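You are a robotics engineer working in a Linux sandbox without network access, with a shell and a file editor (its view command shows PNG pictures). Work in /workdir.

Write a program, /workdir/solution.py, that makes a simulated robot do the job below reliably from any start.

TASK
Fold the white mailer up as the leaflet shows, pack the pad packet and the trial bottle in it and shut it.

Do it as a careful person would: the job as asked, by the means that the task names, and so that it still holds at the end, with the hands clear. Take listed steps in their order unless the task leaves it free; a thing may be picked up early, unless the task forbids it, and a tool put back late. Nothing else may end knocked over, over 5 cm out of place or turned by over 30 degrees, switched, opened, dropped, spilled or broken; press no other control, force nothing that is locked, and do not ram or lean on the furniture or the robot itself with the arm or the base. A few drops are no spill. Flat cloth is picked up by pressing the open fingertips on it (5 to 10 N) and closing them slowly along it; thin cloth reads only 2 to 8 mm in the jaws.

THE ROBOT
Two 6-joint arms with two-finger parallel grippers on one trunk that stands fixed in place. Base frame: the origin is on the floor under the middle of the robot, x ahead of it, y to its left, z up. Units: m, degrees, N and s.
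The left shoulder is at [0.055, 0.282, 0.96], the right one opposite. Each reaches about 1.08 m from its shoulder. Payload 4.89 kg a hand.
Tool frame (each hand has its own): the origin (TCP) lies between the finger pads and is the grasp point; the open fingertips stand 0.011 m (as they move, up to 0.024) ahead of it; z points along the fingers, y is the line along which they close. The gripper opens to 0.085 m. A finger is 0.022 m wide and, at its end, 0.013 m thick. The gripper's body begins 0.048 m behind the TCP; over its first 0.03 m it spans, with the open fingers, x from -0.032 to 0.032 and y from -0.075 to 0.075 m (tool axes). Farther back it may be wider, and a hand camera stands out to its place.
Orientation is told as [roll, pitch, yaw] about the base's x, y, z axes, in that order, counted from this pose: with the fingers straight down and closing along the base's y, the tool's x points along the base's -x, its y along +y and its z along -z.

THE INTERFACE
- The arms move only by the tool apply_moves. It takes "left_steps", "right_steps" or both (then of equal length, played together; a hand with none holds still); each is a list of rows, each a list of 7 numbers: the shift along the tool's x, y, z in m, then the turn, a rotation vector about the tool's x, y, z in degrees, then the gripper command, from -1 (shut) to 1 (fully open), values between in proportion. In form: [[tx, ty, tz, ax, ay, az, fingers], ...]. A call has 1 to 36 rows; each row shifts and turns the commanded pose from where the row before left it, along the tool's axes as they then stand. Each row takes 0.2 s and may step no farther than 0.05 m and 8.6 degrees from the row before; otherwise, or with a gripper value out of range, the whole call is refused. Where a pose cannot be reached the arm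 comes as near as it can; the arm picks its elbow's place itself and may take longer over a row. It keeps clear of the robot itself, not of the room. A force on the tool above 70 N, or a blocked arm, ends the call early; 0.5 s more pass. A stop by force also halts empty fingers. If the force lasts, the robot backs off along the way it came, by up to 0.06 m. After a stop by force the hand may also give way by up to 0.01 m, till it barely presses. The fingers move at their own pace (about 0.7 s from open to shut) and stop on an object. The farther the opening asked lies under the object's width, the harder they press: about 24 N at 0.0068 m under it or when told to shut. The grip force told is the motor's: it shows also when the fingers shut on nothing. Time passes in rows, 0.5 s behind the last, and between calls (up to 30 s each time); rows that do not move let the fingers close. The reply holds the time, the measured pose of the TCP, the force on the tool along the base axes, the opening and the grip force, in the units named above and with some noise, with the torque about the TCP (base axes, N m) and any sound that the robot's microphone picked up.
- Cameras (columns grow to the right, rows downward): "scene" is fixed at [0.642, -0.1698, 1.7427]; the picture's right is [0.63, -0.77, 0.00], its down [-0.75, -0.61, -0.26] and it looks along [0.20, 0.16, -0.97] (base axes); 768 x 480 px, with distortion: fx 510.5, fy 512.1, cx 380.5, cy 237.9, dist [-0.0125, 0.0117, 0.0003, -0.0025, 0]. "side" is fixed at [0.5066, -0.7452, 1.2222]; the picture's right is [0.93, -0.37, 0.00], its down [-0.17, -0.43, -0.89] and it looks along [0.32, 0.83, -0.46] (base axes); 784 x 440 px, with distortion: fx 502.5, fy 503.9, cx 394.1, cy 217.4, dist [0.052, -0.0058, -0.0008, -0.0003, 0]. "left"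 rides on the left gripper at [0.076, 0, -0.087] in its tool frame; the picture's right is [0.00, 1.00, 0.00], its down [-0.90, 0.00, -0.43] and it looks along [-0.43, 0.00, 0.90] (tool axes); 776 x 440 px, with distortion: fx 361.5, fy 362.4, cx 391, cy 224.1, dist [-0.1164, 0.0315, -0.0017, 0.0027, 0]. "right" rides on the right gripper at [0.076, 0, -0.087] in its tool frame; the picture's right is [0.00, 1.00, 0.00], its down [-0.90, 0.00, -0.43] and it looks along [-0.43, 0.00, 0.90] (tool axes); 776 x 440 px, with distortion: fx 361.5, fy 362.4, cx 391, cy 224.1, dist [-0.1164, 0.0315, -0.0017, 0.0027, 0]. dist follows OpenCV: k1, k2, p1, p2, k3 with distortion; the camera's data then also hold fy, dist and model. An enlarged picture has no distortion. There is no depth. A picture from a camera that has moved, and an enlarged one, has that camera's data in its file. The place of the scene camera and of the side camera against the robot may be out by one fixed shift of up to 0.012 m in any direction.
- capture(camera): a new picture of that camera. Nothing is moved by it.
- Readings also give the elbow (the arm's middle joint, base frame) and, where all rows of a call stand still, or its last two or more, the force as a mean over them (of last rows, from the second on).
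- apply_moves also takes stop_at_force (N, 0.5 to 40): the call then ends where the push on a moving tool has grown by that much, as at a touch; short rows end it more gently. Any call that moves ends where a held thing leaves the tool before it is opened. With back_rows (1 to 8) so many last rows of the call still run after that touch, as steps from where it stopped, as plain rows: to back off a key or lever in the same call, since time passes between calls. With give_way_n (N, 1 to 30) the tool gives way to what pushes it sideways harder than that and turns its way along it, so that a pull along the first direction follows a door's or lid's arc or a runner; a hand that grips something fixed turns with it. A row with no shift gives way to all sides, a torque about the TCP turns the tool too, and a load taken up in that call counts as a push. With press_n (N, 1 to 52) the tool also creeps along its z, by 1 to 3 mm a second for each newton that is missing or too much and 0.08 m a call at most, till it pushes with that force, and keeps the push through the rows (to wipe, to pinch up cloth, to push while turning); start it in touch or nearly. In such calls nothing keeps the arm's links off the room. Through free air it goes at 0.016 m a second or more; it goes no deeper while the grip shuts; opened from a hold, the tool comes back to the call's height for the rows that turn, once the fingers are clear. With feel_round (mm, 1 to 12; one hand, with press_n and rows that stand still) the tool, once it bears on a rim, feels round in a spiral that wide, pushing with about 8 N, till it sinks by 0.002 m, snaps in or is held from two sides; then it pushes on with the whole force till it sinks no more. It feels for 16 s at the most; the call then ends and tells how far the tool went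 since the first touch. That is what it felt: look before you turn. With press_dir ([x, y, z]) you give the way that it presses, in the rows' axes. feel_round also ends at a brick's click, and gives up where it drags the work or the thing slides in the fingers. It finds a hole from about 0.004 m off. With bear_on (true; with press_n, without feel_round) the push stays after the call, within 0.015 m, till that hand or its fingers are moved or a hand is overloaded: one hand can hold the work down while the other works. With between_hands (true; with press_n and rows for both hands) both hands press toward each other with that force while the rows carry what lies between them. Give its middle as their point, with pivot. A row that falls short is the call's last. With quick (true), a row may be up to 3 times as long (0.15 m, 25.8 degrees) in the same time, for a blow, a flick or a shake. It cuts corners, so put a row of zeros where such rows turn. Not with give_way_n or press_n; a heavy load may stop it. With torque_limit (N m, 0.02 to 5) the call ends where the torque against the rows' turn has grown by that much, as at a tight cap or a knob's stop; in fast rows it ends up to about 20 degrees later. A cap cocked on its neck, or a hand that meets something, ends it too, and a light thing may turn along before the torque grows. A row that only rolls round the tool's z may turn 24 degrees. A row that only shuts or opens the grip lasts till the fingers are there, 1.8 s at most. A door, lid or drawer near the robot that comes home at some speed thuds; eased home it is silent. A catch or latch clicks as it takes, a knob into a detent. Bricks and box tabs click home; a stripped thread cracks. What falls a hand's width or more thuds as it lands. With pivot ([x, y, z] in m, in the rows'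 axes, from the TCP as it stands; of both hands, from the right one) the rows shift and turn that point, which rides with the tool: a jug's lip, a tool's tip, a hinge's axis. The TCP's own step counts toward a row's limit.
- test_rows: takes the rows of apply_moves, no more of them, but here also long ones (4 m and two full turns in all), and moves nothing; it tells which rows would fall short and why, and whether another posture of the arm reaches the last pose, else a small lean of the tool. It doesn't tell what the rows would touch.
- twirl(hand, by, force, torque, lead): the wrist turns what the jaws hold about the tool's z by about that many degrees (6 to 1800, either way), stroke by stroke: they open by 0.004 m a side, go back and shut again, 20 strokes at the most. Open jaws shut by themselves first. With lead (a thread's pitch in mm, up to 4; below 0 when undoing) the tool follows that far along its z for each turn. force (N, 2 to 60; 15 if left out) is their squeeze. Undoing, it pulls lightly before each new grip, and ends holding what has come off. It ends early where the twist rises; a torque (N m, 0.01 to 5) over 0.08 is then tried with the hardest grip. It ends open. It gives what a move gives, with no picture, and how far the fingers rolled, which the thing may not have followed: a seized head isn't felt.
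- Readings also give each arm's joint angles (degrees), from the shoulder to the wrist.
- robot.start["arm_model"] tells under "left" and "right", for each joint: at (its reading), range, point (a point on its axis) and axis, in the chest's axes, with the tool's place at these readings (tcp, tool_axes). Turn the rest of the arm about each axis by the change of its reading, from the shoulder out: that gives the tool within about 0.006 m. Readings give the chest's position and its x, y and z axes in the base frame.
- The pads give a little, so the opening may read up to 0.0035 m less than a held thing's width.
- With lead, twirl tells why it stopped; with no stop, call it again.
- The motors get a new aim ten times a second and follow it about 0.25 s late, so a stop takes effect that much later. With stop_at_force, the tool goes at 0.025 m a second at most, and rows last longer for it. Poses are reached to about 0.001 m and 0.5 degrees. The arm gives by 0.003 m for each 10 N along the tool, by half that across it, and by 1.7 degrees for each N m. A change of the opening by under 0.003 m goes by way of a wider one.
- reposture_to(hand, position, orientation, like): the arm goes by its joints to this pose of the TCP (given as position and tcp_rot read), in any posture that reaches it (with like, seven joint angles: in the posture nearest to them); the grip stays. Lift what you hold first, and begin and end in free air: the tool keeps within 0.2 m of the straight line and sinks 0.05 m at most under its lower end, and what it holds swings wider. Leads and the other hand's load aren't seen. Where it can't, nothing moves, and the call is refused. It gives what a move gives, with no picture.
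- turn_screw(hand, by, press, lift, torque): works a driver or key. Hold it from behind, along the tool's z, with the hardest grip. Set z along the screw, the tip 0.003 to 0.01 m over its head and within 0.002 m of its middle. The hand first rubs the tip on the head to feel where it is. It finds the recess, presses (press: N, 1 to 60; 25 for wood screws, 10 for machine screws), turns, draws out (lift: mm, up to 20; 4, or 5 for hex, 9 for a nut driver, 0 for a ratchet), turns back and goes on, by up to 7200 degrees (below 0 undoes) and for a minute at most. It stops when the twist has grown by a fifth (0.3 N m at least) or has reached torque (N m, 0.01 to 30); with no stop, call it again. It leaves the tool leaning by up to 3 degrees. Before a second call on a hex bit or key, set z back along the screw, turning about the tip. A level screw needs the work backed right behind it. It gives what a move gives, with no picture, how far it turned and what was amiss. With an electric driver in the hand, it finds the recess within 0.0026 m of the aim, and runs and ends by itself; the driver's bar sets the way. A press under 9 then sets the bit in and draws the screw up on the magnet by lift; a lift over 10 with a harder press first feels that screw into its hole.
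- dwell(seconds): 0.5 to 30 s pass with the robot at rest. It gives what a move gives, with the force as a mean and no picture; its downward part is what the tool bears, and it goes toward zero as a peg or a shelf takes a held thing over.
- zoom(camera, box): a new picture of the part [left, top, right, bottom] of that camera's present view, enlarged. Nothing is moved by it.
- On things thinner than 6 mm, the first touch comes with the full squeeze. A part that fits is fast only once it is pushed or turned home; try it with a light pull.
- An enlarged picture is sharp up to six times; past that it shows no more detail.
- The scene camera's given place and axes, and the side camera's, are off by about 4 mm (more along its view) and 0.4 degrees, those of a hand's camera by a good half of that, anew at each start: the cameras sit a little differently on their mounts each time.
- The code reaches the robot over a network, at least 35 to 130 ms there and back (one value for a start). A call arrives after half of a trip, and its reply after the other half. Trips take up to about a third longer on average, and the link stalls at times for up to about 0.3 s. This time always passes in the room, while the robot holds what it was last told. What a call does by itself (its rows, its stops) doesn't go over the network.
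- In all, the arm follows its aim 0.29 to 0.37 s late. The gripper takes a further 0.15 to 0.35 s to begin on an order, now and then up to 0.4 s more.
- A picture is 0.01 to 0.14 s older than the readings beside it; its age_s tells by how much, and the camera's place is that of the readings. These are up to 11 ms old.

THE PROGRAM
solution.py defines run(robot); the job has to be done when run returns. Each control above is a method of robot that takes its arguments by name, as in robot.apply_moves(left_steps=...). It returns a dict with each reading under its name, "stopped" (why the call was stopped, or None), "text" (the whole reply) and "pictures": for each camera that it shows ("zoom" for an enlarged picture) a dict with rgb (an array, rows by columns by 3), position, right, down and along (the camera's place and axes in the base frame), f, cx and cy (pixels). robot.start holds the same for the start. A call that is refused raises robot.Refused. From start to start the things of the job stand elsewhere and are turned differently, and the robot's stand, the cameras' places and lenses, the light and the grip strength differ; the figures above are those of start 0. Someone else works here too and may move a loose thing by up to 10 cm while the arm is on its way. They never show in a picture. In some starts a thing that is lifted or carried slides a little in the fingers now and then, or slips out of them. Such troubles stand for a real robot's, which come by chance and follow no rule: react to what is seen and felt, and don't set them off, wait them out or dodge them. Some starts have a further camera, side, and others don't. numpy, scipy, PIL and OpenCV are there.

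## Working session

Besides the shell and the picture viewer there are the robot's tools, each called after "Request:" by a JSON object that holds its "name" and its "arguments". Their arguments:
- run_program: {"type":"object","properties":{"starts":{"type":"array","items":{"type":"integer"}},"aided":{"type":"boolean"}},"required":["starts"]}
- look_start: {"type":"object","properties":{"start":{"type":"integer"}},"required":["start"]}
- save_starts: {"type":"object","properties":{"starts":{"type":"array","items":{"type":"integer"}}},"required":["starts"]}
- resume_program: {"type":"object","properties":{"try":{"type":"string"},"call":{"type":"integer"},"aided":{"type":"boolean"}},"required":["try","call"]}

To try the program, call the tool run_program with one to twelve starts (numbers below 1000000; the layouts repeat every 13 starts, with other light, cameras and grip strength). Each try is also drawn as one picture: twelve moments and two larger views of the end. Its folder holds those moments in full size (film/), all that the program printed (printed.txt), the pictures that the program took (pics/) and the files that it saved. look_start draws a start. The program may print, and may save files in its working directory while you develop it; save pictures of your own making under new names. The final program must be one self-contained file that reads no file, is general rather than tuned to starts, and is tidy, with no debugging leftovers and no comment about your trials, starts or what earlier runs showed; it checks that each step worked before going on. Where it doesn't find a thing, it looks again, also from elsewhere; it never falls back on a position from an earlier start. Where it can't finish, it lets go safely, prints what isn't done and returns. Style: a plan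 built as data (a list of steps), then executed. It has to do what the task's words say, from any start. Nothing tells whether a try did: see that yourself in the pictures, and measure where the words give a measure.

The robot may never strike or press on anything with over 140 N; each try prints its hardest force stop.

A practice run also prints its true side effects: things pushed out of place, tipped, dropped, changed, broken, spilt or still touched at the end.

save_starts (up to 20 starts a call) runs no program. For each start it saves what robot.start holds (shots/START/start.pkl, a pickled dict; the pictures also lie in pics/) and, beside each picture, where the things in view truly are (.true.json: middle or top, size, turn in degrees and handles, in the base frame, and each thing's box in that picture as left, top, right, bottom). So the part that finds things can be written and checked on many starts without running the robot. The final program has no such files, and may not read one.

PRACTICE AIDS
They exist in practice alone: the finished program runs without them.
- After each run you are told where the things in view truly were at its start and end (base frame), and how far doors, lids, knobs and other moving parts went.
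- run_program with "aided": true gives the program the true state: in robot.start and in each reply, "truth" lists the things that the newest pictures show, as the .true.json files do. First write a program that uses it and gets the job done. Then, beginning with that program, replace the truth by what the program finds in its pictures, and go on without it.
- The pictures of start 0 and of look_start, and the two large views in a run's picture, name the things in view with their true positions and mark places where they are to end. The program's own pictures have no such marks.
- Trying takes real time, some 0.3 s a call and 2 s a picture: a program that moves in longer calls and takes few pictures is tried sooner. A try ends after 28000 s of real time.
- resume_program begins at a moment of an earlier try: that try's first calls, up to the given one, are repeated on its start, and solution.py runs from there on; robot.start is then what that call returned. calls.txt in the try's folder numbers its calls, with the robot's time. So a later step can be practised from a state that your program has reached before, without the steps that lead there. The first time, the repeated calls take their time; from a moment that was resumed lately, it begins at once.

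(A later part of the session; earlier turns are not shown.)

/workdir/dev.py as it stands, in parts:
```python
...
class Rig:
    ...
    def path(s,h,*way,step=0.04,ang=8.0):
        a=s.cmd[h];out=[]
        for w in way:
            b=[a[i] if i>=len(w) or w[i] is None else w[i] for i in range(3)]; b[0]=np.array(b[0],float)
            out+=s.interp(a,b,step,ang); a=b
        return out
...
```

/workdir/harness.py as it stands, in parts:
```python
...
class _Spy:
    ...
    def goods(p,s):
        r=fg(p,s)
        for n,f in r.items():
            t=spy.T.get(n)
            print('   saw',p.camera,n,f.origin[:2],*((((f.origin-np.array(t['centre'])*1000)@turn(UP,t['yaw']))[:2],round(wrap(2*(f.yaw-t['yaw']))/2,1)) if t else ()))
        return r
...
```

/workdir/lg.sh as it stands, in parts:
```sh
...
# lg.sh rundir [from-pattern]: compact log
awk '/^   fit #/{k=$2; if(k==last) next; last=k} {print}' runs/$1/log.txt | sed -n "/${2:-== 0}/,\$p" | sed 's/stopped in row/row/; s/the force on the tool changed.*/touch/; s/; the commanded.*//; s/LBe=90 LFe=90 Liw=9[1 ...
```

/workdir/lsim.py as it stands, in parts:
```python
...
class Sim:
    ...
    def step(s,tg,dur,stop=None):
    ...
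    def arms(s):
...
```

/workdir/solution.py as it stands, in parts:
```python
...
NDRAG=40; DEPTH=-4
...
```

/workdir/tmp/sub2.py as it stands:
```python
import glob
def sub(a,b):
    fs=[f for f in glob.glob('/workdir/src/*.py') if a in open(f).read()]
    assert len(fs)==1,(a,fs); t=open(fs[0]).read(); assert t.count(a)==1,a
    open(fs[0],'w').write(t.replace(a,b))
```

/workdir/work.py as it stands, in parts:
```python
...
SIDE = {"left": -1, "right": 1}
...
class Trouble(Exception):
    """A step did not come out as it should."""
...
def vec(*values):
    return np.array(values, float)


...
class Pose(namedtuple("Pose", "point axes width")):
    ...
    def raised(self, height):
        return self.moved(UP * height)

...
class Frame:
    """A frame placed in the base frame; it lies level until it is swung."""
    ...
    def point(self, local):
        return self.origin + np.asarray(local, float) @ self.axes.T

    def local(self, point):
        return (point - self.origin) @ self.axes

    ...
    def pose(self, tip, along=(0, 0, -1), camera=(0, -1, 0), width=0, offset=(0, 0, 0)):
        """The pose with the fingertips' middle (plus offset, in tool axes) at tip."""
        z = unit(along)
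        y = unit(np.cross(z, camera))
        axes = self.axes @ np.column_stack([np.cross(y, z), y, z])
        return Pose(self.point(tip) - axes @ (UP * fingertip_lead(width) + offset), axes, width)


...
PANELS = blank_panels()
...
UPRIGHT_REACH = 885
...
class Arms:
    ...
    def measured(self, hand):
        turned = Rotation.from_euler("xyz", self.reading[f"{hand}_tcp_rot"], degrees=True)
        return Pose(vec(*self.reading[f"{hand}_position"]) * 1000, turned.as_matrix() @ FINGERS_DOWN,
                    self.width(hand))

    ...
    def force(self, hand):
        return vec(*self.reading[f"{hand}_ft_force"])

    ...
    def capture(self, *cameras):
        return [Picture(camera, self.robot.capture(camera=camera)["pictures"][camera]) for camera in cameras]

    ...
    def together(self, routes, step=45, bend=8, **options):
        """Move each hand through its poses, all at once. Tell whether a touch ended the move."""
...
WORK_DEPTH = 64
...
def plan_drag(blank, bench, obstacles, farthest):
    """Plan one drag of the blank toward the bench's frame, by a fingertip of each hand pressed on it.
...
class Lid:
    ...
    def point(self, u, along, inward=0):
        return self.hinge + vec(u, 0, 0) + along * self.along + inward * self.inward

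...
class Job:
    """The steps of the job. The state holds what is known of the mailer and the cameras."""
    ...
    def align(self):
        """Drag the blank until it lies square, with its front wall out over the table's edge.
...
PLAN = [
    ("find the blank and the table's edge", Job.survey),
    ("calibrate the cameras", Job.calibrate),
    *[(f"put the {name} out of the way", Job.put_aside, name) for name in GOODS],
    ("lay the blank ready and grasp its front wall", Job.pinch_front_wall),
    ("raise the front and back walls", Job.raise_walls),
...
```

```bash
cd /workdir; cut -c1-175 runs/086_start17/log.txt | sed 's/the force on the tool changed by as much as was asked; the comma*//; s/stopped in //' | head -40; cut -c1-175 runs/086_start36/log.txt | sed 's/the force on the tool changed by as much as was asked; the comma*//'; grep -h "^STOP" runs/086_start{23,49}/log.txt | grep -o "row [0-9]*" | sort | uniq -c
```

```text
STOP row 11 (right hand): the held thing left the tool; the commanded pose is now th [-0. -0. -1.] [0. 1. 0.]
STOP row 3 (left hand): the force on the tool changed by as much as was asked; the c [-1.  0. -0.] [ 0. -0.  2.]
STOP row 6 (left hand): the force on the tool changed by as much as was asked; the c [-1. -0.  1.] [ 1. -1. -0.]
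0 6 [-100.   45.] [100.  70.] -> [-99.  47.] [100.  70.] [-3.  4.  9.] [-4. -4. 11.]  4.7s
1 8 [-100.   70.] [125.  20.] -> [-100.   70.] [120.   5.] [-4.  0. 12.] [ 3. -2. 10.]  5.3s
2 6 [-100.   45.] [100.  70.] -> [-89.  43.] [108.  70.] [ 1.  3. 10.] [ 0.  4. 11.]  4.9s
3 5 [-100.   70.] [100.  45.] -> [-98.  69.] [101.  46.] [0. 2. 8.] [ 5.  1. 11.]  2.9s
4 9 [-100.   45.] [100.  70.] -> [-105.   42.] [96. 67.] [-0. -2.  8.] [-1. -4. 11.]  6.8s
STOP row 8 (right hand): the force on the tool changed by as much as was asked; the  [-1.  0.  2.] [ 0. -0.  1.]
5 12 [-150.   -5.] [50. 70.] -> [-143.  -23.] [48. 74.] [-1.  0.  2.] [ 0. -0.  1.] row 8 (right hand): the force on the tool changed by as much as was asked; the  
STOP row 5 (left hand): the force on the tool changed by as much as was asked; the c [-1. -1.  5.] [-0. -2.  5.]
6 5 [-100.   45.] [100.  70.] -> [-97.  46.] [102.  69.] [-1. -1.  5.] [-0. -2.  5.] row 5 (left hand): the force on the tool changed by as much as was asked; the c
7 10 [-125.   20.] [100.  70.] -> [-128.    8.] [94. 72.] [2. 3. 7.] [ 1. -4. 12.]  5.7s
8 3 [-100.   45.] [100.  70.] -> [-100.   46.] [98. 70.] [-4. -2. 13.] [-3. -1.  9.]  2.6s
9 8 [-100.   70.] [100.  45.] -> [-97.  71.] [103.  45.] [-2.  5.  9.] [ 0.  4. 10.]  5.9s
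STOP row 6 (left hand): the force on the tool changed by as much as was asked; the c [0. 1. 0.] [1. 1. 0.]
10 9 [-100.   70.] [100.  45.] -> [-102.   70.] [94. 44.] [0. 1. 0.] [1. 1. 0.] row 6 (left hand): the force on the tool changed by as much as was asked; the c 4.5s
11 14 [-100.   70.] [125.  20.] -> [-92.  71.] [129.  13.] [-2.  2.  8.] [ 6.  3. 14.]  7.8s
12 15 [-125.   -5.] [75. 70.] -> [-127.  -14.] [67. 73.] [ 4. -3. 12.] [-1. -4.  9.]  8.1s
13 6 [-100.   70.] [100.  45.] -> [-101.   71.] [100.  45.] [-3. -3. 12.] [-2. -4.  9.]  4.0s
14 3 [-100.   70.] [100.  45.] -> [-100.   70.] [101.  46.] [3. 2. 8.] [-1.  5.  9.]  2.2s
STOP row 5 (left hand): the force on the tool changed by as much as was asked; the c [ 0. -1.  1.] [-0. -2.  3.]
15 11 [-100.   70.] [125.  20.] -> [-97.  69.] [126.  18.] [ 0. -1.  1.] [-0. -2.  3.] row 5 (left hand): the force on the tool changed by as much as was asked; the
16 6 [-100.   45.] [100.  70.] -> [-99.  46.] [102.  69.] [-1.  4.  8.] [0. 2. 9.]  4.9s
17 3 [-100.   70.] [100.  45.] -> [-98.  72.] [101.  43.] [-5.  1. 14.] [4. 1. 9.]  1.8s
18 4 [-100.   70.] [100.  45.] -> [-100.   69.] [100.  44.] [ 3. -0.  9.] [ 4. -1. 10.]  2.6s
STOP row 8 (left hand): the force on the tool changed by as much as was asked; the c [0. 1. 2.] [0. 0. 1.]
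19 9 [-100.   70.] [100.  45.] -> [-104.   70.] [95. 46.] [0. 1. 2.] [0. 0. 1.] row 8 (left hand): the force on the tool changed by as much as was asked; the c 5.0s
STOP row 8 (right hand): the force on the tool changed by as much as was asked; the  [1. 1. 0.] [-0.  0.  1.]
20 8 [-100.   70.] [125.  20.] -> [-100.   72.] [121.  11.] [1. 1. 0.] [-0.  0.  1.] row 8 (right hand): the force on the tool changed by as much as was asked; the 
21 12 [-125.   20.] [100.  70.] -> [-124.    4.] [97. 75.] [ 3.  2. 10.] [-2. -5. 12.]  7.0s
STOP row 3 (left hand): the force on the tool changed by as much as was asked; the c [ 0. -1.  3.] [ 0. -1.  1.]
22 11 [-0. 95.] [175.  -5.] -> [ 1. 93.] [176.  -3.] [ 0. -1.  3.] [ 0. -1.  1.] row 3 (left hand): the force on the tool changed by as much as was asked; the c 1.8
STOP row 3 (left hand): the force on the tool changed by as much as was asked; the c [ 0. -1.  1.] [ 0. -2.  3.]
23 11 [-100.   70.] [125.  20.] -> [-101.   68.] [125.  20.] [ 0. -1.  1.] [ 0. -2.  3.] row 3 (left hand): the force on the tool changed by as much as was asked; t
24 6 [-100.   70.] [100.  45.] -> [-98.  70.] [103.  44.] [ 0.  5. 14.] [0. 2. 8.]  5.3s
25 6 [-100.   45.] [100.  70.] -> [-102.   45.] [96. 70.] [-2. -4. 11.] [-2. -4. 11.]  4.4s
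26 9 [-100.   70.] [125.  20.] -> [-99.  71.] [123.   8.] [-3.  3. 14.] [ 3. -1.  6.]  5.7s
27 4 [-100.   70.] [100.  45.] -> [-100.   70.] [99. 46.] [-3. -1. 11.] [ 2. -4. 10.]  2.3s
28 8 [-100.   45.] [100.  70.] -> [-94.  43.] [103.  70.] [ 2.  4. 10.] [-1.  4. 12.]  4.9s
STOP stopped in row 8 (left hand): the force on the tool changed by as much as was asked; the c [-1. -0.  0.] [-0.  0. -0.]
STOP stopped in row 6 (left hand): the force on the tool changed by as much as was asked; the c [-0. -1.  1.] [-0. -1.  1.]
STOP stopped in row 6 (left hand): the force on the tool changed by as much as was asked; the c [ 0. -0.  1.] [-0.  1.  0.]
STOP stopped in row 4 (right hand): the force on the tool changed by as much as was asked; the  [-1.  2.  2.] [-0.  0.  2.]
STOP stopped in row 9 (left hand): the force on the tool changed by as much as was asked; the c [-1.  1. -0.] [-1.  0.  3.]
STOP stopped in row 4 (left hand): the force on the tool changed by as much as was asked; the c [-1. -0.  0.] [-0.  0.  2.]
STOP stopped in row 8 (right hand): the force on the tool changed by as much as was asked; the  [0. 0. 0.] [-0.  1.  0.]
STOP stopped in row 6 (left hand): the force on the tool changed by as much as was asked; the c [0. 0. 3.] [-1. -1.  2.]
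STOP stopped in row 6 (left hand): the force on the tool changed by as much as was asked; the c [-1.  1.  1.] [ 0. -1. -1.]
STOP stopped in row 6 (left hand): the force on the tool changed by as much as was asked; the c [0. 0. 2.] [-1.  1.  1.]
STOP stopped in row 5 (left hand): the force on the tool changed by as much as was asked; the c [-1.  0.  1.] [-0. -0.  3.]
      3 row 10
      1 row 11
      1 row 13
      1 row 2
      9 row 3
      7 row 4
      6 row 5
      4 row 6
      4 row 7
      5 row 8
      2 row 9
```

```bash
cd /workdir && python3 - <<'E'
import sys; sys.path.insert(0,'tmp')
from sub2 import sub
sub('''from itertools import chain
''','''from contextlib import suppress
from itertools import chain
''')
sub('''class Slipped(Trouble):''','''class Stopped(Trouble):
    """A force has ended a move that was to run free."""


class Slipped(Trouble):''')
sub('''raise Trouble(f"a move was stopped: {stop}")''','''raise Stopped(f"a move was stopped: {stop}")''')
sub('''            arms.together(poses, step=30, stop_at_force=20)
''','''            with suppress(Stopped):
                arms.together(poses, step=30)
''')
E
cat > tmp/dragtest.py <<'E'

np.set_printoptions(suppress=True,precision=0,linewidth=170,legacy='1.25')
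_ps=pressing_spots
def mid_spots():
    out=[]
    for p in PANELS.values():
        o=np.array(p.outline,np.float32)
        out+=[(u,v,0) for u in range(-187,188,17) for v in range(-85,260,17) if cv2.pointPolygonTest(o,(u,v),True)>23]
    return np.array(out)
def run(robot):
    log=open('log.txt','w',buffering=1)
    T={}
    def truth():
        r=robot.capture(camera='scene'); tr=r.get('truth') or []
        if isinstance(tr,dict): tr=tr['things']
        for t in tr: T[t['name']]=t
        m=T['white mailer']; return Frame(m['centre'][0]*1000,m['centre'][1]*1000,740,m['yaw'])
    job=Job(robot); arms=job.arms
    for task,step,*a in PLAN[:4]: step(job,*a)
    job.align(); bench=job.bench
    rng=np.random.default_rng(int(robot.start['left_position'][0]*1e4))
    obstacles=[t.origin for t in job.goods.values()]
    box=job.box
    for i in range(NDRAG):
        V=VARIANTS[i%len(VARIANTS)]; mid,depth,width=V
        globals()['pressing_spots']=mid_spots if mid else _ps
        for _ in range(20):
            goal=Frame(*bench.point((rng.uniform(-90,90),rng.uniform(20,90),0)),bench.yaw+rng.uniform(-40,40))
            paths=plan_drag(box,goal,obstacles,UPRIGHT_REACH)
            if paths is None or len(paths[0])<7: continue
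            def finger(hand,tip,line):
                return goal.pose((tip.real,tip.imag,depth),camera=vec(line.real,line.imag,0)*SIDE[hand],width=width)
            poses={hand:[finger(hand,tip,line) for tip,line in zip(path,paths[1]-paths[0])] for hand,path in zip(SIDE,paths)}
            if not any(bench.local(p.point)[1]<25-WORK_DEPTH for ps in poses.values() for p in ps): break
        else: continue
        arms.together({hand:[poses[hand][0].raised(15)]*3 for hand in SIDE})
        arms.together({hand:poses[hand][:1] for hand in SIDE},step=4)
        F=[arms.force(h)[2] for h in SIDE]
        t0=arms.reading['t']
        stop=arms.together(poses,step=30,stop_at_force=20); dt=arms.reading['t']-t0
        at=[arms.measured(h).point for h in SIDE]
        arms.together({hand:[arms.aim[hand].raised(25)] for hand in SIDE})
        new=truth()
        slip=max(np.linalg.norm(box.local(poses[h][0].point)[:2]-new.local(p)[:2]) for h,p in zip(SIDE,at))
        print('D',*V,int(stop),'%.1f %.1f %.1f'%(dt,slip,np.mean(F)),*[box.local(poses[h][0].point)[:2] for h in SIDE],file=log)
        box=new
E
cat src/*.py > work.py; cp work.py solution.py; echo "NDRAG=40; VARIANTS=[(0,-4,0),(0,-1.5,0),(1,-4,0),(1,-1.5,0)]" >> solution.py; cat tmp/dragtest.py >> solution.py; python3 -c "import solution; print(len(solution.mid_spots()))"
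```

```text
74
```

Request:
{"name": "run_program", "arguments": {"starts": [6,19,32,45], "aided": true}}

```text
start 6: the program ran to its end; ended at 430 s after 263 calls; force stops 0; side effects: none; picture: runs/087_start6/film.png
truly, at the start (base frame, m): white mailer middle [0.787, 0.079, 0.741], turned -67.0 degrees; pad packet middle [0.725, 0.424, 0.749], turned 166.0 degrees; white mailer inside top [0.791, 0.08, 0.742], turned -67.0 degrees; trial bottle middle [0.794, -0.194, 0.75], turned -30.0 degrees; white mailer left inner wall middle [0.714, 0.25, 0.741], turned to 0.0 degrees (shut 90.0, open 0.0); white mailer right front ear middle [0.753, -0.053, 0.741], turned to -0.0 degrees (shut 90.0, open 0.0); white mailer front wall middle [0.709, 0.045, 0.741], turned to 0.0 degrees (shut 90.0, open 0.0); white mailer left wall top middle [0.727, 0.219, 0.741], turned to 0.0 degrees (shut 90.0, open 0.0); white mailer left front ear middle [0.668, 0.144, 0.741], turned to -0.0 degrees (shut 90.0, open 0.0); white mailer left outer wall middle [0.741, 0.187, 0.741], turned to -0.0 degrees (shut 90.0, open 0.0); white mailer right outer wall middle [0.834, -0.03, 0.741], turned to -0.0 degrees (shut 90.0, open 0.0); white mailer left back ear middle [0.822, 0.21, 0.741], turned to 0.0 degrees (shut 90.0, open 0.0); white mailer right wall top middle [0.847, -0.061, 0.741], turned to 0.0 degrees (shut 90.0, open 0.0)
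truly, at the end (base frame, m): white mailer middle [0.692, 0.046, 0.741], turned -88.0 degrees; pad packet middle [0.725, 0.424, 0.749], turned 166.0 degrees; white mailer inside top [0.696, 0.046, 0.742], turned -88.0 degrees; trial bottle middle [0.797, -0.38, 0.75], turned 0.0 degrees; white mailer left outer wall middle [0.689, 0.164, 0.741], turned to -0.0 degrees (shut 90.0, open 0.0); white mailer right outer wall middle [0.695, -0.072, 0.741], turned to -0.0 degrees (shut 90.0, open 0.0); white mailer left wall top middle [0.688, 0.199, 0.741], turned to 0.8 degrees (shut 90.0, open 0.0); white mailer right wall top middle [0.696, -0.106, 0.741], turned to 0.9 degrees (shut 90.0, open 0.0); white mailer right back ear middle [0.778, -0.058, 0.741], turned to 0.1 degrees (shut 90.0, open 0.0); white mailer left inner wall middle [0.687, 0.232, 0.741], turned to 0.0 degrees (shut 90.0, open 0.0); white mailer right inner wall middle [0.697, -0.14, 0.742], turned to -0.1 degrees (shut 90.0, open 0.0); white mailer left back ear middle [0.773, 0.156, 0.741], turned to 0.1 degrees (shut 90.0, open 0.0); white mailer left front ear middle [0.605, 0.151, 0.741], turned to 0.1 degrees (shut 90.0, open 0.0); white mailer right front ear middle [0.611, -0.063, 0.741], turned to 0.1 degrees (shut 90.0, open 0.0); white mailer back wall middle [0.777, 0.049, 0.741], turned to -0.0 degrees (shut 90.0, open 0.0); white mailer right lid wing middle [0.865, -0.051, 0.741], turned to 0.1 degrees (shut 90.0, open 0.0)
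truly, parts that move: white mailer left inner wall turns from 90 (shut) to 0 (open) degrees: 0 at the start, 0 to 0.4 on the way, 0 at the end; white mailer right front ear turns from 90 (shut) to 0 (open) degrees: -0 at the start, -0 to 0.2 on the way, 0.1 at the end; white mailer front wall turns from 90 (shut) to 0 (open) degrees: 0 at the start, 0 to 0.2 on the way, 0.2 at the end; white mailer left wall top turns from 90 (shut) to 0 (open) degrees: 0 at the start, -0.4 to 1.2 on the way, 0.8 at the end; white mailer left front ear turns from 90 (shut) to 0 (open) degrees: -0 at the start, -0 to 0.1 on the way, 0.1 at the end; white mailer left outer wall turns from 90 (shut) to 0 (open) degrees: -0 at the start, -0 to 0.1 on the way, -0 at the end; white mailer right outer wall turns from 90 (shut) to 0 (open) degrees: -0 at the start, -0.1 to -0 on the way, -0 at the end; white mailer left back ear turns from 90 (shut) to 0 (open) degrees: 0 at the start, 0 to 0.2 on the way, 0.1 at the end

start 19: the program ran to its end; ended at 458 s after 263 calls; force stops 0; side effects: none; picture: runs/087_start19/film.png
truly, at the start (base frame, m): white mailer middle [0.787, 0.079, 0.741], turned -67.0 degrees; pad packet middle [0.725, 0.424, 0.749], turned 166.0 degrees; white mailer inside top [0.791, 0.08, 0.742], turned -67.0 degrees; trial bottle middle [0.794, -0.194, 0.75], turned -30.0 degrees; white mailer left inner wall middle [0.714, 0.25, 0.741], turned to 0.0 degrees (shut 90.0, open 0.0); white mailer right front ear middle [0.753, -0.053, 0.741], turned to -0.0 degrees (shut 90.0, open 0.0); white mailer left wall top middle [0.727, 0.219, 0.741], turned to 0.0 degrees (shut 90.0, open 0.0); white mailer left outer wall middle [0.741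, 0.187, 0.741], turned to -0.0 degrees (shut 90.0, open 0.0); white mailer front wall middle [0.709, 0.045, 0.741], turned to 0.0 degrees (shut 90.0, open 0.0); white mailer right inner wall middle [0.861, -0.092, 0.741], turned to 0.0 degrees (shut 90.0, open 0.0); white mailer right wall top middle [0.847, -0.061, 0.741], turned to 0.0 degrees (shut 90.0, open 0.0); white mailer left back ear middle [0.822, 0.21, 0.741], turned to 0.0 degrees (shut 90.0, open 0.0); white mailer right outer wall middle [0.834, -0.03, 0.741], turned to -0.0 degrees (shut 90.0, open 0.0); white mailer left front ear middle [0.668, 0.144, 0.741], turned to -0.0 degrees (shut 90.0, open 0.0); white mailer left lid wing middle [0.904, 0.24, 0.741], turned to 0.0 degrees (shut 90.0, open 0.0)
truly, at the end (base frame, m): white mailer middle [0.705, -0.064, 0.741], turned -74.0 degrees; pad packet middle [0.725, 0.424, 0.749], turned 166.0 degrees; white mailer inside top [0.709, -0.063, 0.742], turned -74.0 degrees; trial bottle middle [0.796, -0.379, 0.75], turned 0.0 degrees; white mailer left outer wall middle [0.674, 0.05, 0.741], turned to -0.0 degrees (shut 90.0, open 0.0); white mailer right outer wall middle [0.737, -0.178, 0.741], turned to -0.0 degrees (shut 90.0, open 0.0); white mailer right wall top middle [0.746, -0.211, 0.741], turned to 1.0 degrees (shut 90.0, open 0.0); white mailer left wall top middle [0.664, 0.083, 0.741], turned to 0.8 degrees (shut 90.0, open 0.0); white mailer right inner wall middle [0.755, -0.243, 0.742], turned to -0.0 degrees (shut 90.0, open 0.0); white mailer right back ear middle [0.815, -0.145, 0.741], turned to 0.1 degrees (shut 90.0, open 0.0); white mailer left inner wall middle [0.655, 0.115, 0.742], turned to 0.2 degrees (shut 90.0,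 open 0.0); white mailer left back ear middle [0.757, 0.062, 0.741], turned to 0.1 degrees (shut 90.0, open 0.0); white mailer left front ear middle [0.596, 0.016, 0.741], turned to 0.1 degrees (shut 90.0, open 0.0); white mailer right front ear middle [0.653, -0.19, 0.741], turned to 0.1 degrees (shut 90.0, open 0.0); white mailer back wall middle [0.788, -0.041, 0.741], turned to -0.0 degrees (shut 90.0, open 0.0); white mailer front wall middle [0.623, -0.087, 0.741], turned to 0.1 degrees (shut 90.0, open 0.0)
truly, parts that move: white mailer left inner wall turns from 90 (shut) to 0 (open) degrees: 0 at the start, -0.1 to 0.3 on the way, 0.2 at the end; white mailer right front ear turns from 90 (shut) to 0 (open) degrees: -0 at the start, -0 to 0.2 on the way, 0.1 at the end; white mailer left wall top turns from 90 (shut) to 0 (open) degrees: 0 at the start, -0.3 to 1.2 on the way, 0.8 at the end; white mailer left outer wall turns from 90 (shut) to 0 (open) degrees: -0 at the start, -0.1 to -0 on the way, -0 at the end; white mailer front wall turns from 90 (shut) to 0 (open) degrees: 0 at the start, 0 to 0.1 on the way, 0.1 at the end; white mailer right inner wall turns from 90 (shut) to 0 (open) degrees: 0 at the start, -0.1 to 0.1 on the way, -0 at the end; white mailer right wall top turns from 90 (shut) to 0 (open) degrees: 0 at the start, -0.1 to 1.2 on the way, 1 at the end; white mailer left back ear turns from 90 (shut) to 0 (open) degrees: 0 at the start, 0 to 0.2 on the way, 0.1 at the end

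start 32: the program ran to its end; ended at 439 s after 263 calls; force stops 0; side effects: none; picture: runs/087_start32/film.png
truly, at the start (base frame, m): white mailer middle [0.787, 0.079, 0.741], turned -67.0 degrees; pad packet middle [0.725, 0.424, 0.749], turned 166.0 degrees; white mailer inside top [0.791, 0.08, 0.742], turned -67.0 degrees; trial bottle middle [0.794, -0.194, 0.75], turned -30.0 degrees; white mailer left inner wall middle [0.714, 0.25, 0.741], turned to 0.0 degrees (shut 90.0, open 0.0); white mailer left wall top middle [0.727, 0.219, 0.741], turned to 0.0 degrees (shut 90.0, open 0.0); white mailer left outer wall middle [0.741, 0.187, 0.741], turned to -0.0 degrees (shut 90.0, open 0.0); white mailer left front ear middle [0.668, 0.144, 0.741], turned to -0.0 degrees (shut 90.0, open 0.0); white mailer left back ear middle [0.822, 0.21, 0.741], turned to 0.0 degrees (shut 90.0, open 0.0); white mailer right front ear middle [0.753, -0.053, 0.741], turned to -0.0 degrees (shut 90.0, open 0.0); white mailer front wall middle [0.709, 0.045, 0.741], turned to 0.0 degrees (shut 90.0, open 0.0); white mailer left lid wing middle [0.904, 0.24, 0.741], turned to 0.0 degrees (shut 90.0, open 0.0); white mailer back wall middle [0.866, 0.113, 0.741], turned to -0.0 degrees (shut 90.0, open 0.0); white mailer right outer wall middle [0.834, -0.03, 0.741], turned to -0.0 degrees (shut 90.0, open 0.0); white mailer right wall top middle [0.847, -0.061, 0.741], turned to 0.0 degrees (shut 90.0, open 0.0); white mailer right inner wall middle [0.861, -0.092, 0.741], turned to 0.0 degrees (shut 90.0, open 0.0)
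truly, at the end (base frame, m): white mailer middle [0.687, 0.04, 0.741], turned -61.0 degrees; pad packet middle [0.725, 0.424, 0.749], turned 166.0 degrees; white mailer inside top [0.69, 0.042, 0.742], turned -61.0 degrees; trial bottle middle [0.797, -0.379, 0.75], turned 0.0 degrees; white mailer right outer wall middle [0.744, -0.063, 0.741], turned to -0.0 degrees (shut 90.0, open 0.0); white mailer left outer wall middle [0.629, 0.143, 0.741], turned to -0.0 degrees (shut 90.0, open 0.0); white mailer left wall top middle [0.612, 0.172, 0.741], turned to 0.9 degrees (shut 90.0, open 0.0); white mailer right wall top middle [0.761, -0.093, 0.741], turned to 0.7 degrees (shut 90.0, open 0.0); white mailer left inner wall middle [0.596, 0.202, 0.742], turned to -0.1 degrees (shut 90.0, open 0.0); white mailer right back ear middle [0.812, -0.013, 0.741], turned to 0.1 degrees (shut 90.0, open 0.0); white mailer left back ear middle [0.707, 0.174, 0.741], turned to 0.1 degrees (shut 90.0, open 0.0); white mailer right inner wall middle [0.777, -0.123, 0.741], turned to 0.0 degrees (shut 90.0, open 0.0); white mailer right front ear middle [0.666, -0.095, 0.741], turned to 0.1 degrees (shut 90.0, open 0.0); white mailer left front ear middle [0.561, 0.092, 0.741], turned to 0.1 degrees (shut 90.0, open 0.0); white mailer back wall middle [0.761, 0.081, 0.741], turned to -0.0 degrees (shut 90.0, open 0.0); white mailer front wall middle [0.612, -0.002, 0.741], turned to 0.1 degrees (shut 90.0, open 0.0)
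truly, parts that move: white mailer left inner wall turns from 90 (shut) to 0 (open) degrees: 0 at the start, -0.1 to 0.3 on the way, -0.1 at the end; white mailer left wall top turns from 90 (shut) to 0 (open) degrees: 0 at the start, -0.2 to 1.2 on the way, 0.9 at the end; white mailer left outer wall turns from 90 (shut) to 0 (open) degrees: -0 at the start, -0.1 to 0.1 on the way, -0 at the end; white mailer left front ear turns from 90 (shut) to 0 (open) degrees: -0 at the start, -0 to 0.1 on the way, 0.1 at the end; white mailer left back ear turns from 90 (shut) to 0 (open) degrees: 0 at the start, 0 to 0.1 on the way, 0.1 at the end; white mailer right front ear turns from 90 (shut) to 0 (open) degrees: -0 at the start, -0 to 0.1 on the way, 0.1 at the end; white mailer front wall turns from 90 (shut) to 0 (open) degrees: 0 at the start, 0 to 0.2 on the way, 0.1 at the end; white mailer left lid wing turns from 90 (shut) to 0 (open) degrees: 0 at the start, 0 to 0.2 on the way, 0.2 at the end

start 45: the program ran to its end; ended at 444 s after 263 calls; force stops 0; side effects: none; picture: runs/087_start45/film.png
truly, at the start (base frame, m): white mailer middle [0.787, 0.079, 0.741], turned -67.0 degrees; pad packet middle [0.725, 0.424, 0.749], turned 166.0 degrees; white mailer inside top [0.791, 0.08, 0.742], turned -67.0 degrees; trial bottle middle [0.794, -0.194, 0.75], turned -30.0 degrees; white mailer left inner wall middle [0.714, 0.25, 0.741], turned to 0.0 degrees (shut 90.0, open 0.0); white mailer left wall top middle [0.727, 0.219, 0.741], turned to 0.0 degrees (shut 90.0, open 0.0); white mailer right front ear middle [0.753, -0.053, 0.741], turned to -0.0 degrees (shut 90.0, open 0.0); white mailer left outer wall middle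 [0.741, 0.187, 0.741], turned to -0.0 degrees (shut 90.0, open 0.0); white mailer left back ear middle [0.822, 0.21, 0.741], turned to 0.0 degrees (shut 90.0, open 0.0); white mailer front wall middle [0.709, 0.045, 0.741], turned to 0.0 degrees (shut 90.0, open 0.0); white mailer left front ear middle [0.668, 0.144, 0.741], turned to -0.0 degrees (shut 90.0, open 0.0); white mailer left lid wing middle [0.904, 0.24, 0.741], turned to 0.0 degrees (shut 90.0, open 0.0); white mailer right outer wall middle [0.834, -0.03, 0.741], turned to -0.0 degrees (shut 90.0, open 0.0); white mailer right wall top middle [0.847, -0.061, 0.741], turned to 0.0 degrees (shut 90.0, open 0.0); white mailer right inner wall middle [0.861, -0.092, 0.741], turned to 0.0 degrees (shut 90.0, open 0.0); white mailer back wall middle [0.866, 0.113, 0.741], turned to -0.0 degrees (shut 90.0, open 0.0)
truly, at the end (base frame, m): white mailer middle [0.714, -0.02, 0.741], turned -72.0 degrees; pad packet middle [0.725, 0.424, 0.749], turned 166.0 degrees; white mailer inside top [0.718, -0.019, 0.742], turned -72.0 degrees; trial bottle middle [0.798, -0.379, 0.75], turned 0.0 degrees; white mailer left inner wall middle [0.656, 0.157, 0.741], turned to 0.1 degrees (shut 90.0, open 0.0); white mailer back wall middle [0.795, 0.006, 0.741], turned to -0.0 degrees (shut 90.0, open 0.0); white mailer left wall top middle [0.667, 0.125, 0.741], turned to -0.1 degrees (shut 90.0, open 0.0); white mailer right back ear middle [0.827, -0.096, 0.741], turned to 0.1 degrees (shut 90.0, open 0.0); white mailer left outer wall middle [0.677, 0.092, 0.741], turned to -0.0 degrees (shut 90.0, open 0.0); white mailer lid middle [0.875, 0.032, 0.741], turned to 0.0 degrees (shut 90.0, open 0.0); white mailer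 right lid wing middle [0.908, -0.064, 0.741], turned to 0.2 degrees (shut 90.0, open 0.0); white mailer left front ear middle [0.601, 0.056, 0.741], turned to 0.1 degrees (shut 90.0, open 0.0); white mailer left back ear middle [0.761, 0.107, 0.741], turned to 0.1 degrees (shut 90.0, open 0.0); white mailer right outer wall middle [0.75, -0.133, 0.741], turned to 0.0 degrees (shut 90.0, open 0.0); white mailer right wall top middle [0.761, -0.165, 0.741], turned to 0.8 degrees (shut 90.0, open 0.0); white mailer left lid wing middle [0.845, 0.129, 0.741], turned to 0.2 degrees (shut 90.0, open 0.0)
truly, parts that move: white mailer left inner wall turns from 90 (shut) to 0 (open) degrees: 0 at the start, -0.1 to 0.4 on the way, 0.1 at the end; white mailer left wall top turns from 90 (shut) to 0 (open) degrees: 0 at the start, -0.3 to 1 on the way, -0.1 at the end; white mailer right front ear turns from 90 (shut) to 0 (open) degrees: -0 at the start, -0 to 0.1 on the way, 0.1 at the end; white mailer left outer wall turns from 90 (shut) to 0 (open) degrees: -0 at the start, -0.1 to 0.1 on the way, -0 at the end; white mailer left back ear turns from 90 (shut) to 0 (open) degrees: 0 at the start, 0 to 0.2 on the way, 0.1 at the end; white mailer front wall turns from 90 (shut) to 0 (open) degrees: 0 at the start, 0 to 0.2 on the way, 0.1 at the end; white mailer left front ear turns from 90 (shut) to 0 (open) degrees: -0 at the start, -0 to 0.1 on the way, 0.1 at the end; white mailer left lid wing turns from 90 (shut) to 0 (open) degrees: 0 at the start, 0 to 0.2 on the way, 0.2 at the end
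```

```bash
cd /workdir; cat > tmp/dstat.py <<'E'
import glob,sys,collections,numpy as np
R=collections.defaultdict(list)
for f in glob.glob('runs/%s_*/log.txt'%sys.argv[1]):
    for l in open(f):
        w=l.split()
        if w[0]=='D': R[tuple(w[1:4])].append(list(map(float,w[4:8])))
for k,v in sorted(R.items()):
    v=np.array(v); print(k,'n',len(v),'stops',v[:,0].sum(),'per 10 s %.2f'%(10*v[:,0].sum()/v[:,1].sum()),'slip/s %.2f max %.0f'%(v[:,2].sum()/v[:,1].sum(),v[:,2].max()),'F %.1f'%v[:,3].mean())
E
python3 tmp/dstat.py 087
```

```text
('0', '-1.5', '0') n 40 stops 11.0 per 10 s 0.54 slip/s 2.65 max 39 F 6.0
('0', '-4', '0') n 40 stops 22.0 per 10 s 1.23 slip/s 1.60 max 34 F 10.1
('1', '-1.5', '0') n 40 stops 5.0 per 10 s 0.25 slip/s 3.65 max 47 F 5.9
('1', '-4', '0') n 40 stops 17.0 per 10 s 0.91 slip/s 3.34 max 50 F 10.6
```

```bash
cd /workdir && awk '/def align/,/def pinch_front/' src/f_job.py && grep -n "Stopped\|suppress" src/*.py && for n in 13 16; do echo "--- $n"; awk '/== 5 /,/== 6 /' runs/084_start$n/log.txt | grep "fit #" | cut -c1-150 | tail -14; done; sed -n 120,150p runs/084_start13/calls.txt
```

```text
    def align(self):
        """Drag the blank until it lies square, with its front wall out over the table's edge.
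        A drag that slips or snags is made up for by the next one."""
        arms, bench = self.arms, self.bench
        obstacles = [thing.origin for thing in self.goods.values()]

        def finger(hand, tip, line):
            tip = tip.real, tip.imag, -4
            camera = vec(line.real, line.imag, 0) * SIDE[hand]
            return bench.pose(tip, way_down(hand, bench.point(tip)) @ bench.axes, camera)

        for _ in range(12):
            self.look(*SIDE)
            u, v, _ = bench.local(self.box.origin)
            if abs(u) < 25 and abs(v) < 6 and abs(wrap(self.box.yaw - bench.yaw)) < 2.5:
                return
            paths = (plan_drag(self.box, bench, obstacles, UPRIGHT_REACH)
                     or plan_drag(self.box, bench, obstacles, UPRIGHT_REACH + 70))
            require(paths, "the blank lies where it can't be dragged")
            poses = {hand: [finger(hand, tip, line) for tip, line in zip(path, paths[1] - paths[0])]
                     for hand, path in zip(SIDE, paths)}
            arms.together({hand: [poses[hand][0].raised(60), poses[hand][0].raised(10)] for hand in SIDE})
            arms.together({hand: poses[hand][:1] for hand in SIDE}, step=4)
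            with suppress(Stopped):
                arms.together(poses, step=30)
            arms.together({hand: [arms.aim[hand].raised(60)] for hand in SIDE})
        raise Trouble("the blank does not come to lie square")

    def pinch_front_wall(self):
src/a_base.py:8:from contextlib import suppress
src/a_base.py:24:class Stopped(Trouble):
src/c_arms.py:99:                raise Stopped(f"a move was stopped: {stop}")
src/f_job.py:382:            with suppress(Stopped):
--- 13
   fit #127 q=0.79 [655.8  -1.2 740.  -89.9] {'back wall': 0} err [ 0.2 -0.2  0.1] tilt 1 | Fw=89
   fit #138 q=0.53 [698.4 -36.1 740.  -88.8] {'front wall': -1} err [ 0.1 -0.6  0.2] tilt 0 | Fw=89
   fit #138 q=0.53 [698.4 -36.1 740.  -88.8] {'front wall': -1} err [ 0.1 -0.6  0.2] tilt 0 | Fw=89
   fit #138 q=0.40 [698.3 -36.6 740.  -88.8] {'front wall': 62} err [ 0.5 -0.7  0.2] tilt 0 | Fw=89
   fit #138 q=0.54 [698.4 -36.1 740.  -88.8] {'front wall': -2} err [ 0.1 -0.6  0.2] tilt 0 | Fw=89
   fit #138 q=0.40 [698.3 -36.6 740.  -88.8] {'front wall': 62} err [ 0.6 -0.7  0.2] tilt 0 | Fw=89
   fit #138 q=0.43 [698.7 -36.5 740.  -88.8] {'front wall': 83} err [ 0.5 -0.3  0.2] tilt 0 | Fw=89
   fit #138 q=0.20 [696.  -39.8 740.  -89. ] {'front wall': -42} err [ 3.7 -3.1 -0. ] tilt 0 | Fw=89
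   fit #138 q=0.35 [702.  -39.9 740.  -89.5] {'front wall': -3} err [ 3.9  2.9 -0.5] tilt 0 | Fw=89
   fit #138 q=0.31 [702.  -38.  740.  -89.4] {'front wall': 40} err [ 2.   3.  -0.4] tilt 0 | Fw=89
   fit #138 q=0.28 [702.2 -39.2 740.  -88.9] {'front wall': -77} err [3.3 3.2 0.1] tilt 0 | Fw=89
   fit #138 q=0.32 [702.  -38.5 740.  -89.4] {'front wall': 40} err [ 2.5  3.  -0.4] tilt 0 | Fw=89
   fit #138 q=0.47 [701.9 -36.9 740.  -88.8] {'front wall': -2} err [1.  2.9 0.2] tilt 0 | Fw=89
   fit #142 q=0.60 [698.1 -36.  740.  -88.8] {'front wall': -2} err [ 0.  -0.9  0.2] tilt 0 | Fw=89
--- 16
   fit #105 q=0.06 [749.1  30.8 740.2 -81.8] {'front wall': -53} err [-56.1   2.1 -22.8] tilt 60 | Fw=19
   fit #105 q=0.05 [746.   32.6 740.2 -82.3] {'front wall': 32} err [-58.3  -1.3 -23.3] tilt 60 | Fw=19
   fit #105 q=0.06 [755.7  16.1 740.2 -79.2] {'front wall': 29} err [-40.3   8.5 -20.2] tilt 60 | Fw=19
   fit #105 q=0.07 [747.8  29.  740.2 -81.3] {'front wall': -23} err [-54.5   1.1 -22.3] tilt 60 | Fw=19
   fit #105 q=0.07 [751.2  25.3 740.2 -81. ] {'front wall': 14} err [-50.3   4.1 -22. ] tilt 60 | Fw=19
   fit #105 q=0.13 [710.3  26.2 740.2 -75.5] {'front wall': 45} err [-60.7 -30.5 -16.5] tilt 60 | Fw=19
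   fit #105 q=0.08 [749.1  21.6 740.2 -80.3] {'front wall': -25} err [-46.9   2.1 -21.3] tilt 60 | Fw=19
   fit #105 q=0.12 [708.9  26.3 740.2 -75.7] {'front wall': -10} err [-61.1 -32.  -16.7] tilt 60 | Fw=19
   fit #105 q=0.07 [751.4  31.  740.2 -91.6] {'front wall': 33} err [-55.9  -5.1 -32.6] tilt 60 | Fw=19
   fit #105 q=0.11 [695.8  22.6 740.2 -76. ] {'front wall': -60} err [-60.5 -46.  -17. ] tilt 60 | Fw=19
   fit #105 q=0.09 [ 720.6   71.6  740.2 -107. ] {'front wall': -15} err [-82.4 -61.1 -48. ] tilt 60 | Fw=19
   fit #105 q=0.09 [ 720.4   73.7  740.2 -107.4] {'front wall': 10} err [-83.8 -62.6 -48.4] tilt 60 | Fw=19
120 157.5 s apply_moves
121 158.6 s dwell
122 159.5 s apply_moves
123 160.5 s dwell
124 161.5 s apply_moves
125 162.4 s apply_moves
126 162.4 s capture
127 162.5 s capture
128 167.3 s apply_moves
129 169.9 s apply_moves
130 171.0 s apply_moves
131 173.2 s apply_moves
132 175.4 s apply_moves
133 177.5 s apply_moves
134 178.8 s apply_moves
135 183.3 s apply_moves
136 183.4 s capture
137 183.5 s capture
138 183.5 s capture
139 188.8 s apply_moves
140 188.9 s capture
141 189.0 s capture
142 189.1 s capture
143 193.1 s apply_moves
144 194.7 s apply_moves
145 200.8 s apply_moves
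146 203.4 s apply_moves
147 203.5 s capture
148 203.5 s capture
149 203.6 s capture
```

```bash
cd /workdir && sed -n 140,239p src/b_vision.py; cat tmp/pm.py; ls runs/084_start13/pics | tail -24 | grep png; ls runs/084_start16/pics | tail -12 | grep png
```

```text
            for picture, (index, edges, normals, found) in zip(pictures, matches)])

    for reach in reaches:
        matches = [match_outline(picture, state, reach) for picture in pictures]
        soft = 0.3 + reach / 5
        for _ in range(3):
            miss = misses(values)
            slope = np.column_stack([misses(values + step) - miss for step in np.diag(sigma) * 0.01]) * 100
            weighted = slope.T / (1 + (miss / soft) ** 2)
            values = values - sigma * np.linalg.solve(
                weighted @ slope + np.eye(len(sigma)), weighted @ miss + (values - prior) / sigma)
        state = {**state, **dict(zip(spread, values))}
    expected = sum(len(match[0]) for match in matches)
    return state, (abs(misses(values)) < 1.5).sum() / max(expected, 60)


def search_mailer(picture, state, yaws):
    """The place and the yaw at which the mailer's silhouette fits the paper in a picture best."""
    cell, radius, border = 2 * MAP_CELL, 70, 24
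    evidence = np.pad(picture.from_above(picture.paper - picture.brown, state["z"], state)[::2, ::2], border)
    best = (-np.inf,)
    for yaw in yaws:
        trial = {**state, "yaw": yaw}
        middle = frame_of(trial).point(BALANCE_POINT)
        points = rim_points(picture, place_panels(trial))[0] - picture.place
        cast = picture.place + points * (middle[2] - picture.place[2]) / points[:, 2:]
        shape = fill_panels((2 * radius + 1,) * 2, (cast - middle)[:, 1::-1] / cell + radius)
        ring = cv2.dilate(shape, np.ones((11, 11))) - shape
        score = cv2.matchTemplate(evidence, shape / shape.sum() - ring / ring.sum(), cv2.TM_CCORR)
        spot = MAP_CORNER + (vec(*np.unravel_index(score.argmax(), score.shape)) + radius - border) * cell
        best = max(best, (score.max(), yaw, *(spot - middle[:2] + (state["x"], state["y"]))))
    return {**state, "yaw": best[1], "x": best[2], "y": best[3]}


def paper_share(picture, state, angles, edge):
    """How much of the table (beyond x = edge) paper hides where panels would stick out at these hinge angles."""
    extra = silhouette(picture, {**state, **angles}) > cv2.dilate(silhouette(picture, state), np.ones((7, 7)))
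    beyond = int((edge - MAP_CORNER[0]) / MAP_CELL) + 5
    paper, table = (picture.from_above(layer * extra, state["z"], state)[beyond:].sum()
                    for layer in (picture.paper, picture.brown))
    return paper / max(paper + table, 1)


def detail_inside(picture, state, hand):
    """How much fine detail shows in that hand's half of the open box. Its bare floor has next to none."""
    spots = [(SIDE[hand] * u, v, GOODS_HEIGHT) for u in span(12, 52, 2) for v in span(-32, 32, 2)]
    detail = abs(picture.light / cv2.GaussianBlur(picture.light + 1e-3, (0, 0), 4) - 1)
    return picture.sample(detail, picture.project(frame_of(state).point(spots), state)).mean()


def held_ends(picture, state, pose):
    """How far a held thing stands out from the fingers' middle, toward the hand's camera and away from it."""
    distances, ends = span(10, 80, 0.5), []
    for way, height in ((1, 3), (-1, GOODS_HEIGHT - 3)):
        depth = fingertip_lead(pose.width) + GRIP_HEIGHT - height
        line = pose.point + np.array([(way * distance, 0, depth) for distance in distances]) @ pose.axes.T
        ends.append(distances[np.argmax(picture.sample(picture.brown, picture.project(line, state)) > 0.5)])
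    return ends


def find_edge(pictures, state):
    """The table's front edge: its x at y = 0 and its slant. None if too little of it shows."""
    steps = 0
    for picture in pictures:
        behind, before = (cv2.blur(picture.from_above(layer, state["z"], state), (1, 5))
                          for layer in (picture.brown, 1 - picture.brown))
        steps = steps + np.roll(behind, -3, 0) * np.roll(before, 3, 0)
    best = (0,)
    for slant in span(-8, 8, 0.5):
        slope = np.tan(np.radians(slant))
        shear = np.array([[1, 0, 0], [slope, 1, slope * MAP_CORNER[1] / MAP_CELL]])
        lengths = cv2.warpAffine(steps, shear, MAP_SHAPE[::-1]).sum(1) * MAP_CELL
        best = max(best, (lengths.max(), MAP_CORNER[0] + lengths.argmax() * MAP_CELL, slant))
    return best[1:] if best[0] > 250 else None


def find_goods(picture, state):
    """The things to be packed that lie free on the table, by name, each as a frame with u along it."""
    height = state["z"] + GOODS_HEIGHT / 2
    known = np.maximum(picture.brown, cv2.dilate(silhouette(picture, state), np.ones((5, 5))))
    table = picture.from_above(known, height, state)
    things = cv2.morphologyEx((table < 0.5).astype(np.uint8), cv2.MORPH_OPEN, np.ones((3, 3)))
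    found = {}
    for contour in cv2.findContours(things, cv2.RETR_LIST, cv2.CHAIN_APPROX_NONE)[0]:
        cells = contour[:, 0, ::-1]
        if not 2500 < cv2.contourArea(contour) * MAP_CELL ** 2 < 9000 or cv2.contourArea(contour, True) > 0:
            continue
        points = np.column_stack([MAP_CORNER + cells * MAP_CELL, np.full(len(cells), height)])
        _, (a, b), yaw = cv2.minAreaRect(points[:, :2].astype(np.float32))
        frame = Frame(0, 0, state["z"], yaw if a > b else yaw + 90)
        bounds = np.percentile(frame.local(points), (3, 97), axis=0)
        sight = bounds - frame.local(picture.place)
        bounds += vec(1, -1)[:, None] * (abs(sight / sight[:, 2:]) * GOODS_HEIGHT * 0.35 - MAP_CELL / 2)
        middle, size = frame.point(bounds.mean(0)), (bounds[1] - bounds[0])[:2]
        misfit, name = min((np.linalg.norm(size - wanted), name) for name, wanted in GOODS.items())
        if misfit < found.get(name, (14,))[0]:
            found[name] = misfit, Frame(*middle[:2], state["z"], frame.yaw)
    return {name: frame for name, (_, frame) in found.items()}


import sys,glob,os
from PIL import Image,ImageDraw
# pm.py run cols width n n n ...
run,cols,w=sys.argv[1],int(sys.argv[2]),int(sys.argv[3])
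fs=[glob.glob(f'/workdir/runs/{run}/pics/{int(n):03d}_*.png')[0] for n in sys.argv[4:]]
ims=[Image.open(f).convert('RGB') for f in fs]; ims=[m.resize((w,int(m.height*w/m.width)),Image.LANCZOS) for m in ims]
h=max(m.height for m in ims); W=Image.new('RGB',(w*cols,h*((len(ims)+cols-1)//cols)))
for i,m in enumerate(ims):
    ImageDraw.Draw(m).text((3,3),os.path.basename(fs[i])[:-4],fill=(255,255,0)); W.paste(m,((i%cols)*w,(i//cols)*h))
W.save('/workdir/tmp/m.png')
120_right.png
145_scene.png
146_left.png
157_scene.png
158_left.png
159_right.png
161_scene.png
162_left.png
163_right.png
169_scene.png
170_left.png
171_right.png
121_scene.png
122_left.png
123_right.png
124_scene.png
125_left.png
126_right.png
```

```bash
cd /workdir && python3 tmp/pm.py 084_start13 3 510 157 161 162 163 169 171 && cp tmp/m.png tmp/m13.png && python3 tmp/pm.py 084_start16 3 510 121 122 123 && python3 -c "
from PIL import Image
a,b=Image.open('tmp/m13.png'),Image.open('tmp/m.png'); m=Image.new('RGB',(a.width,a.height+b.height)); m.paste(a,(0,0)); m.paste(b,(0,a.height)); m.save('tmp/m.png')"
```

```text
(no output)
```

View /workdir/tmp/m.png

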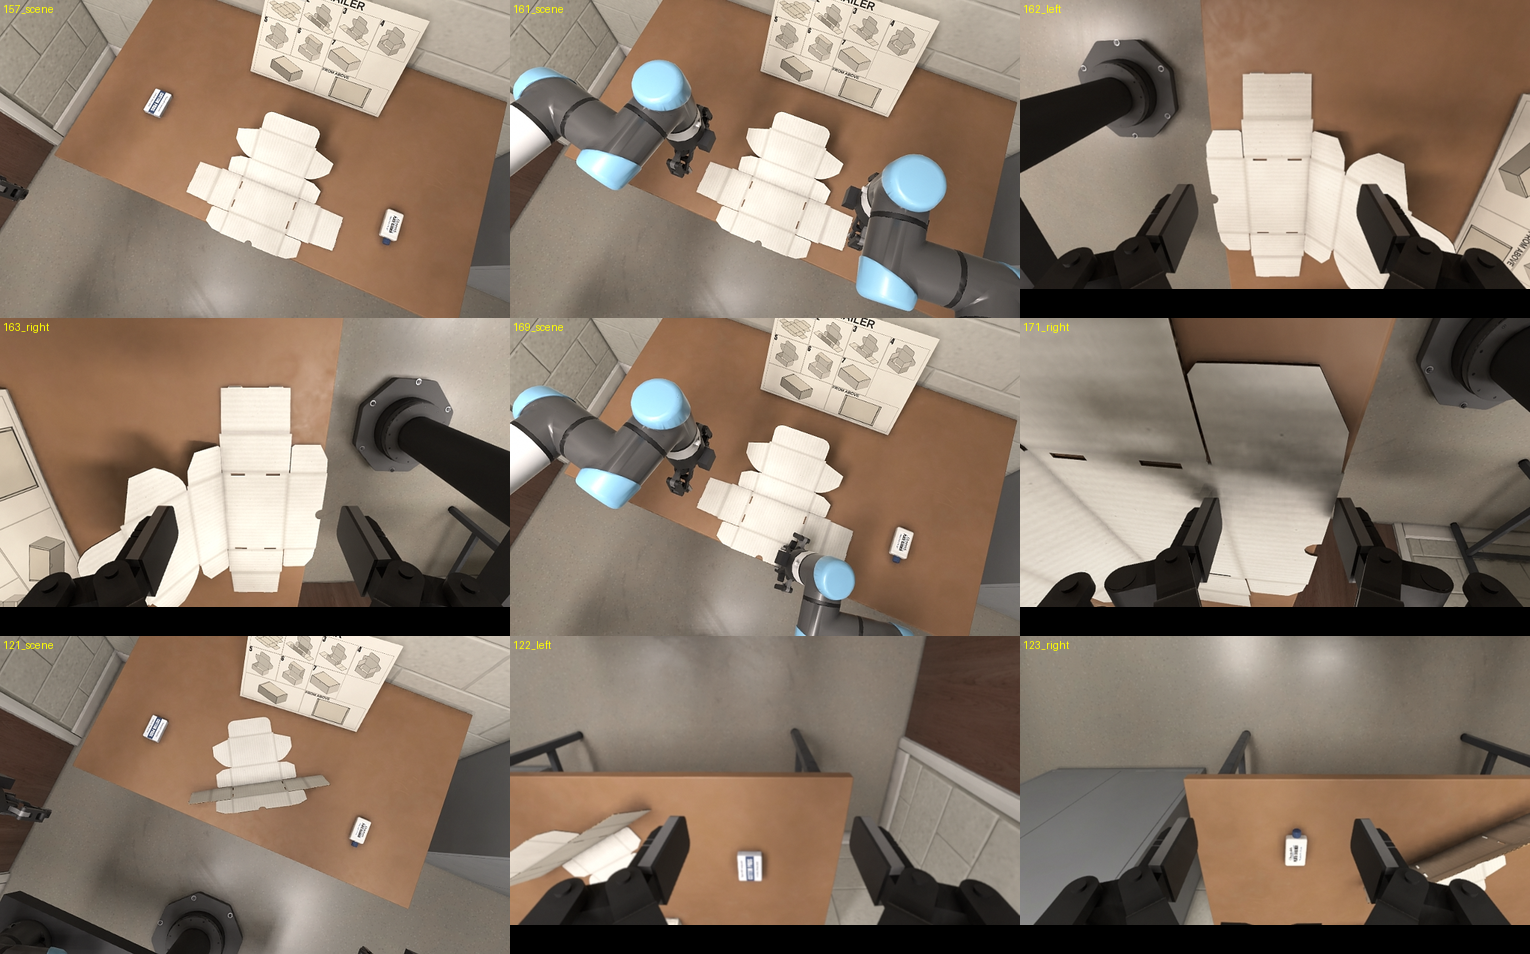

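```bash
cd /workdir && cp work.py solution.py && cat >> solution.py <<'E'

def run(robot):
    r=robot.start; print(r['right_width'],r['right_ft_force'],r['left_ft_force'],r['right_position'])
    for c in ('scene','right','left'): robot.capture(camera=c)
E
```

```text
(no output)
```

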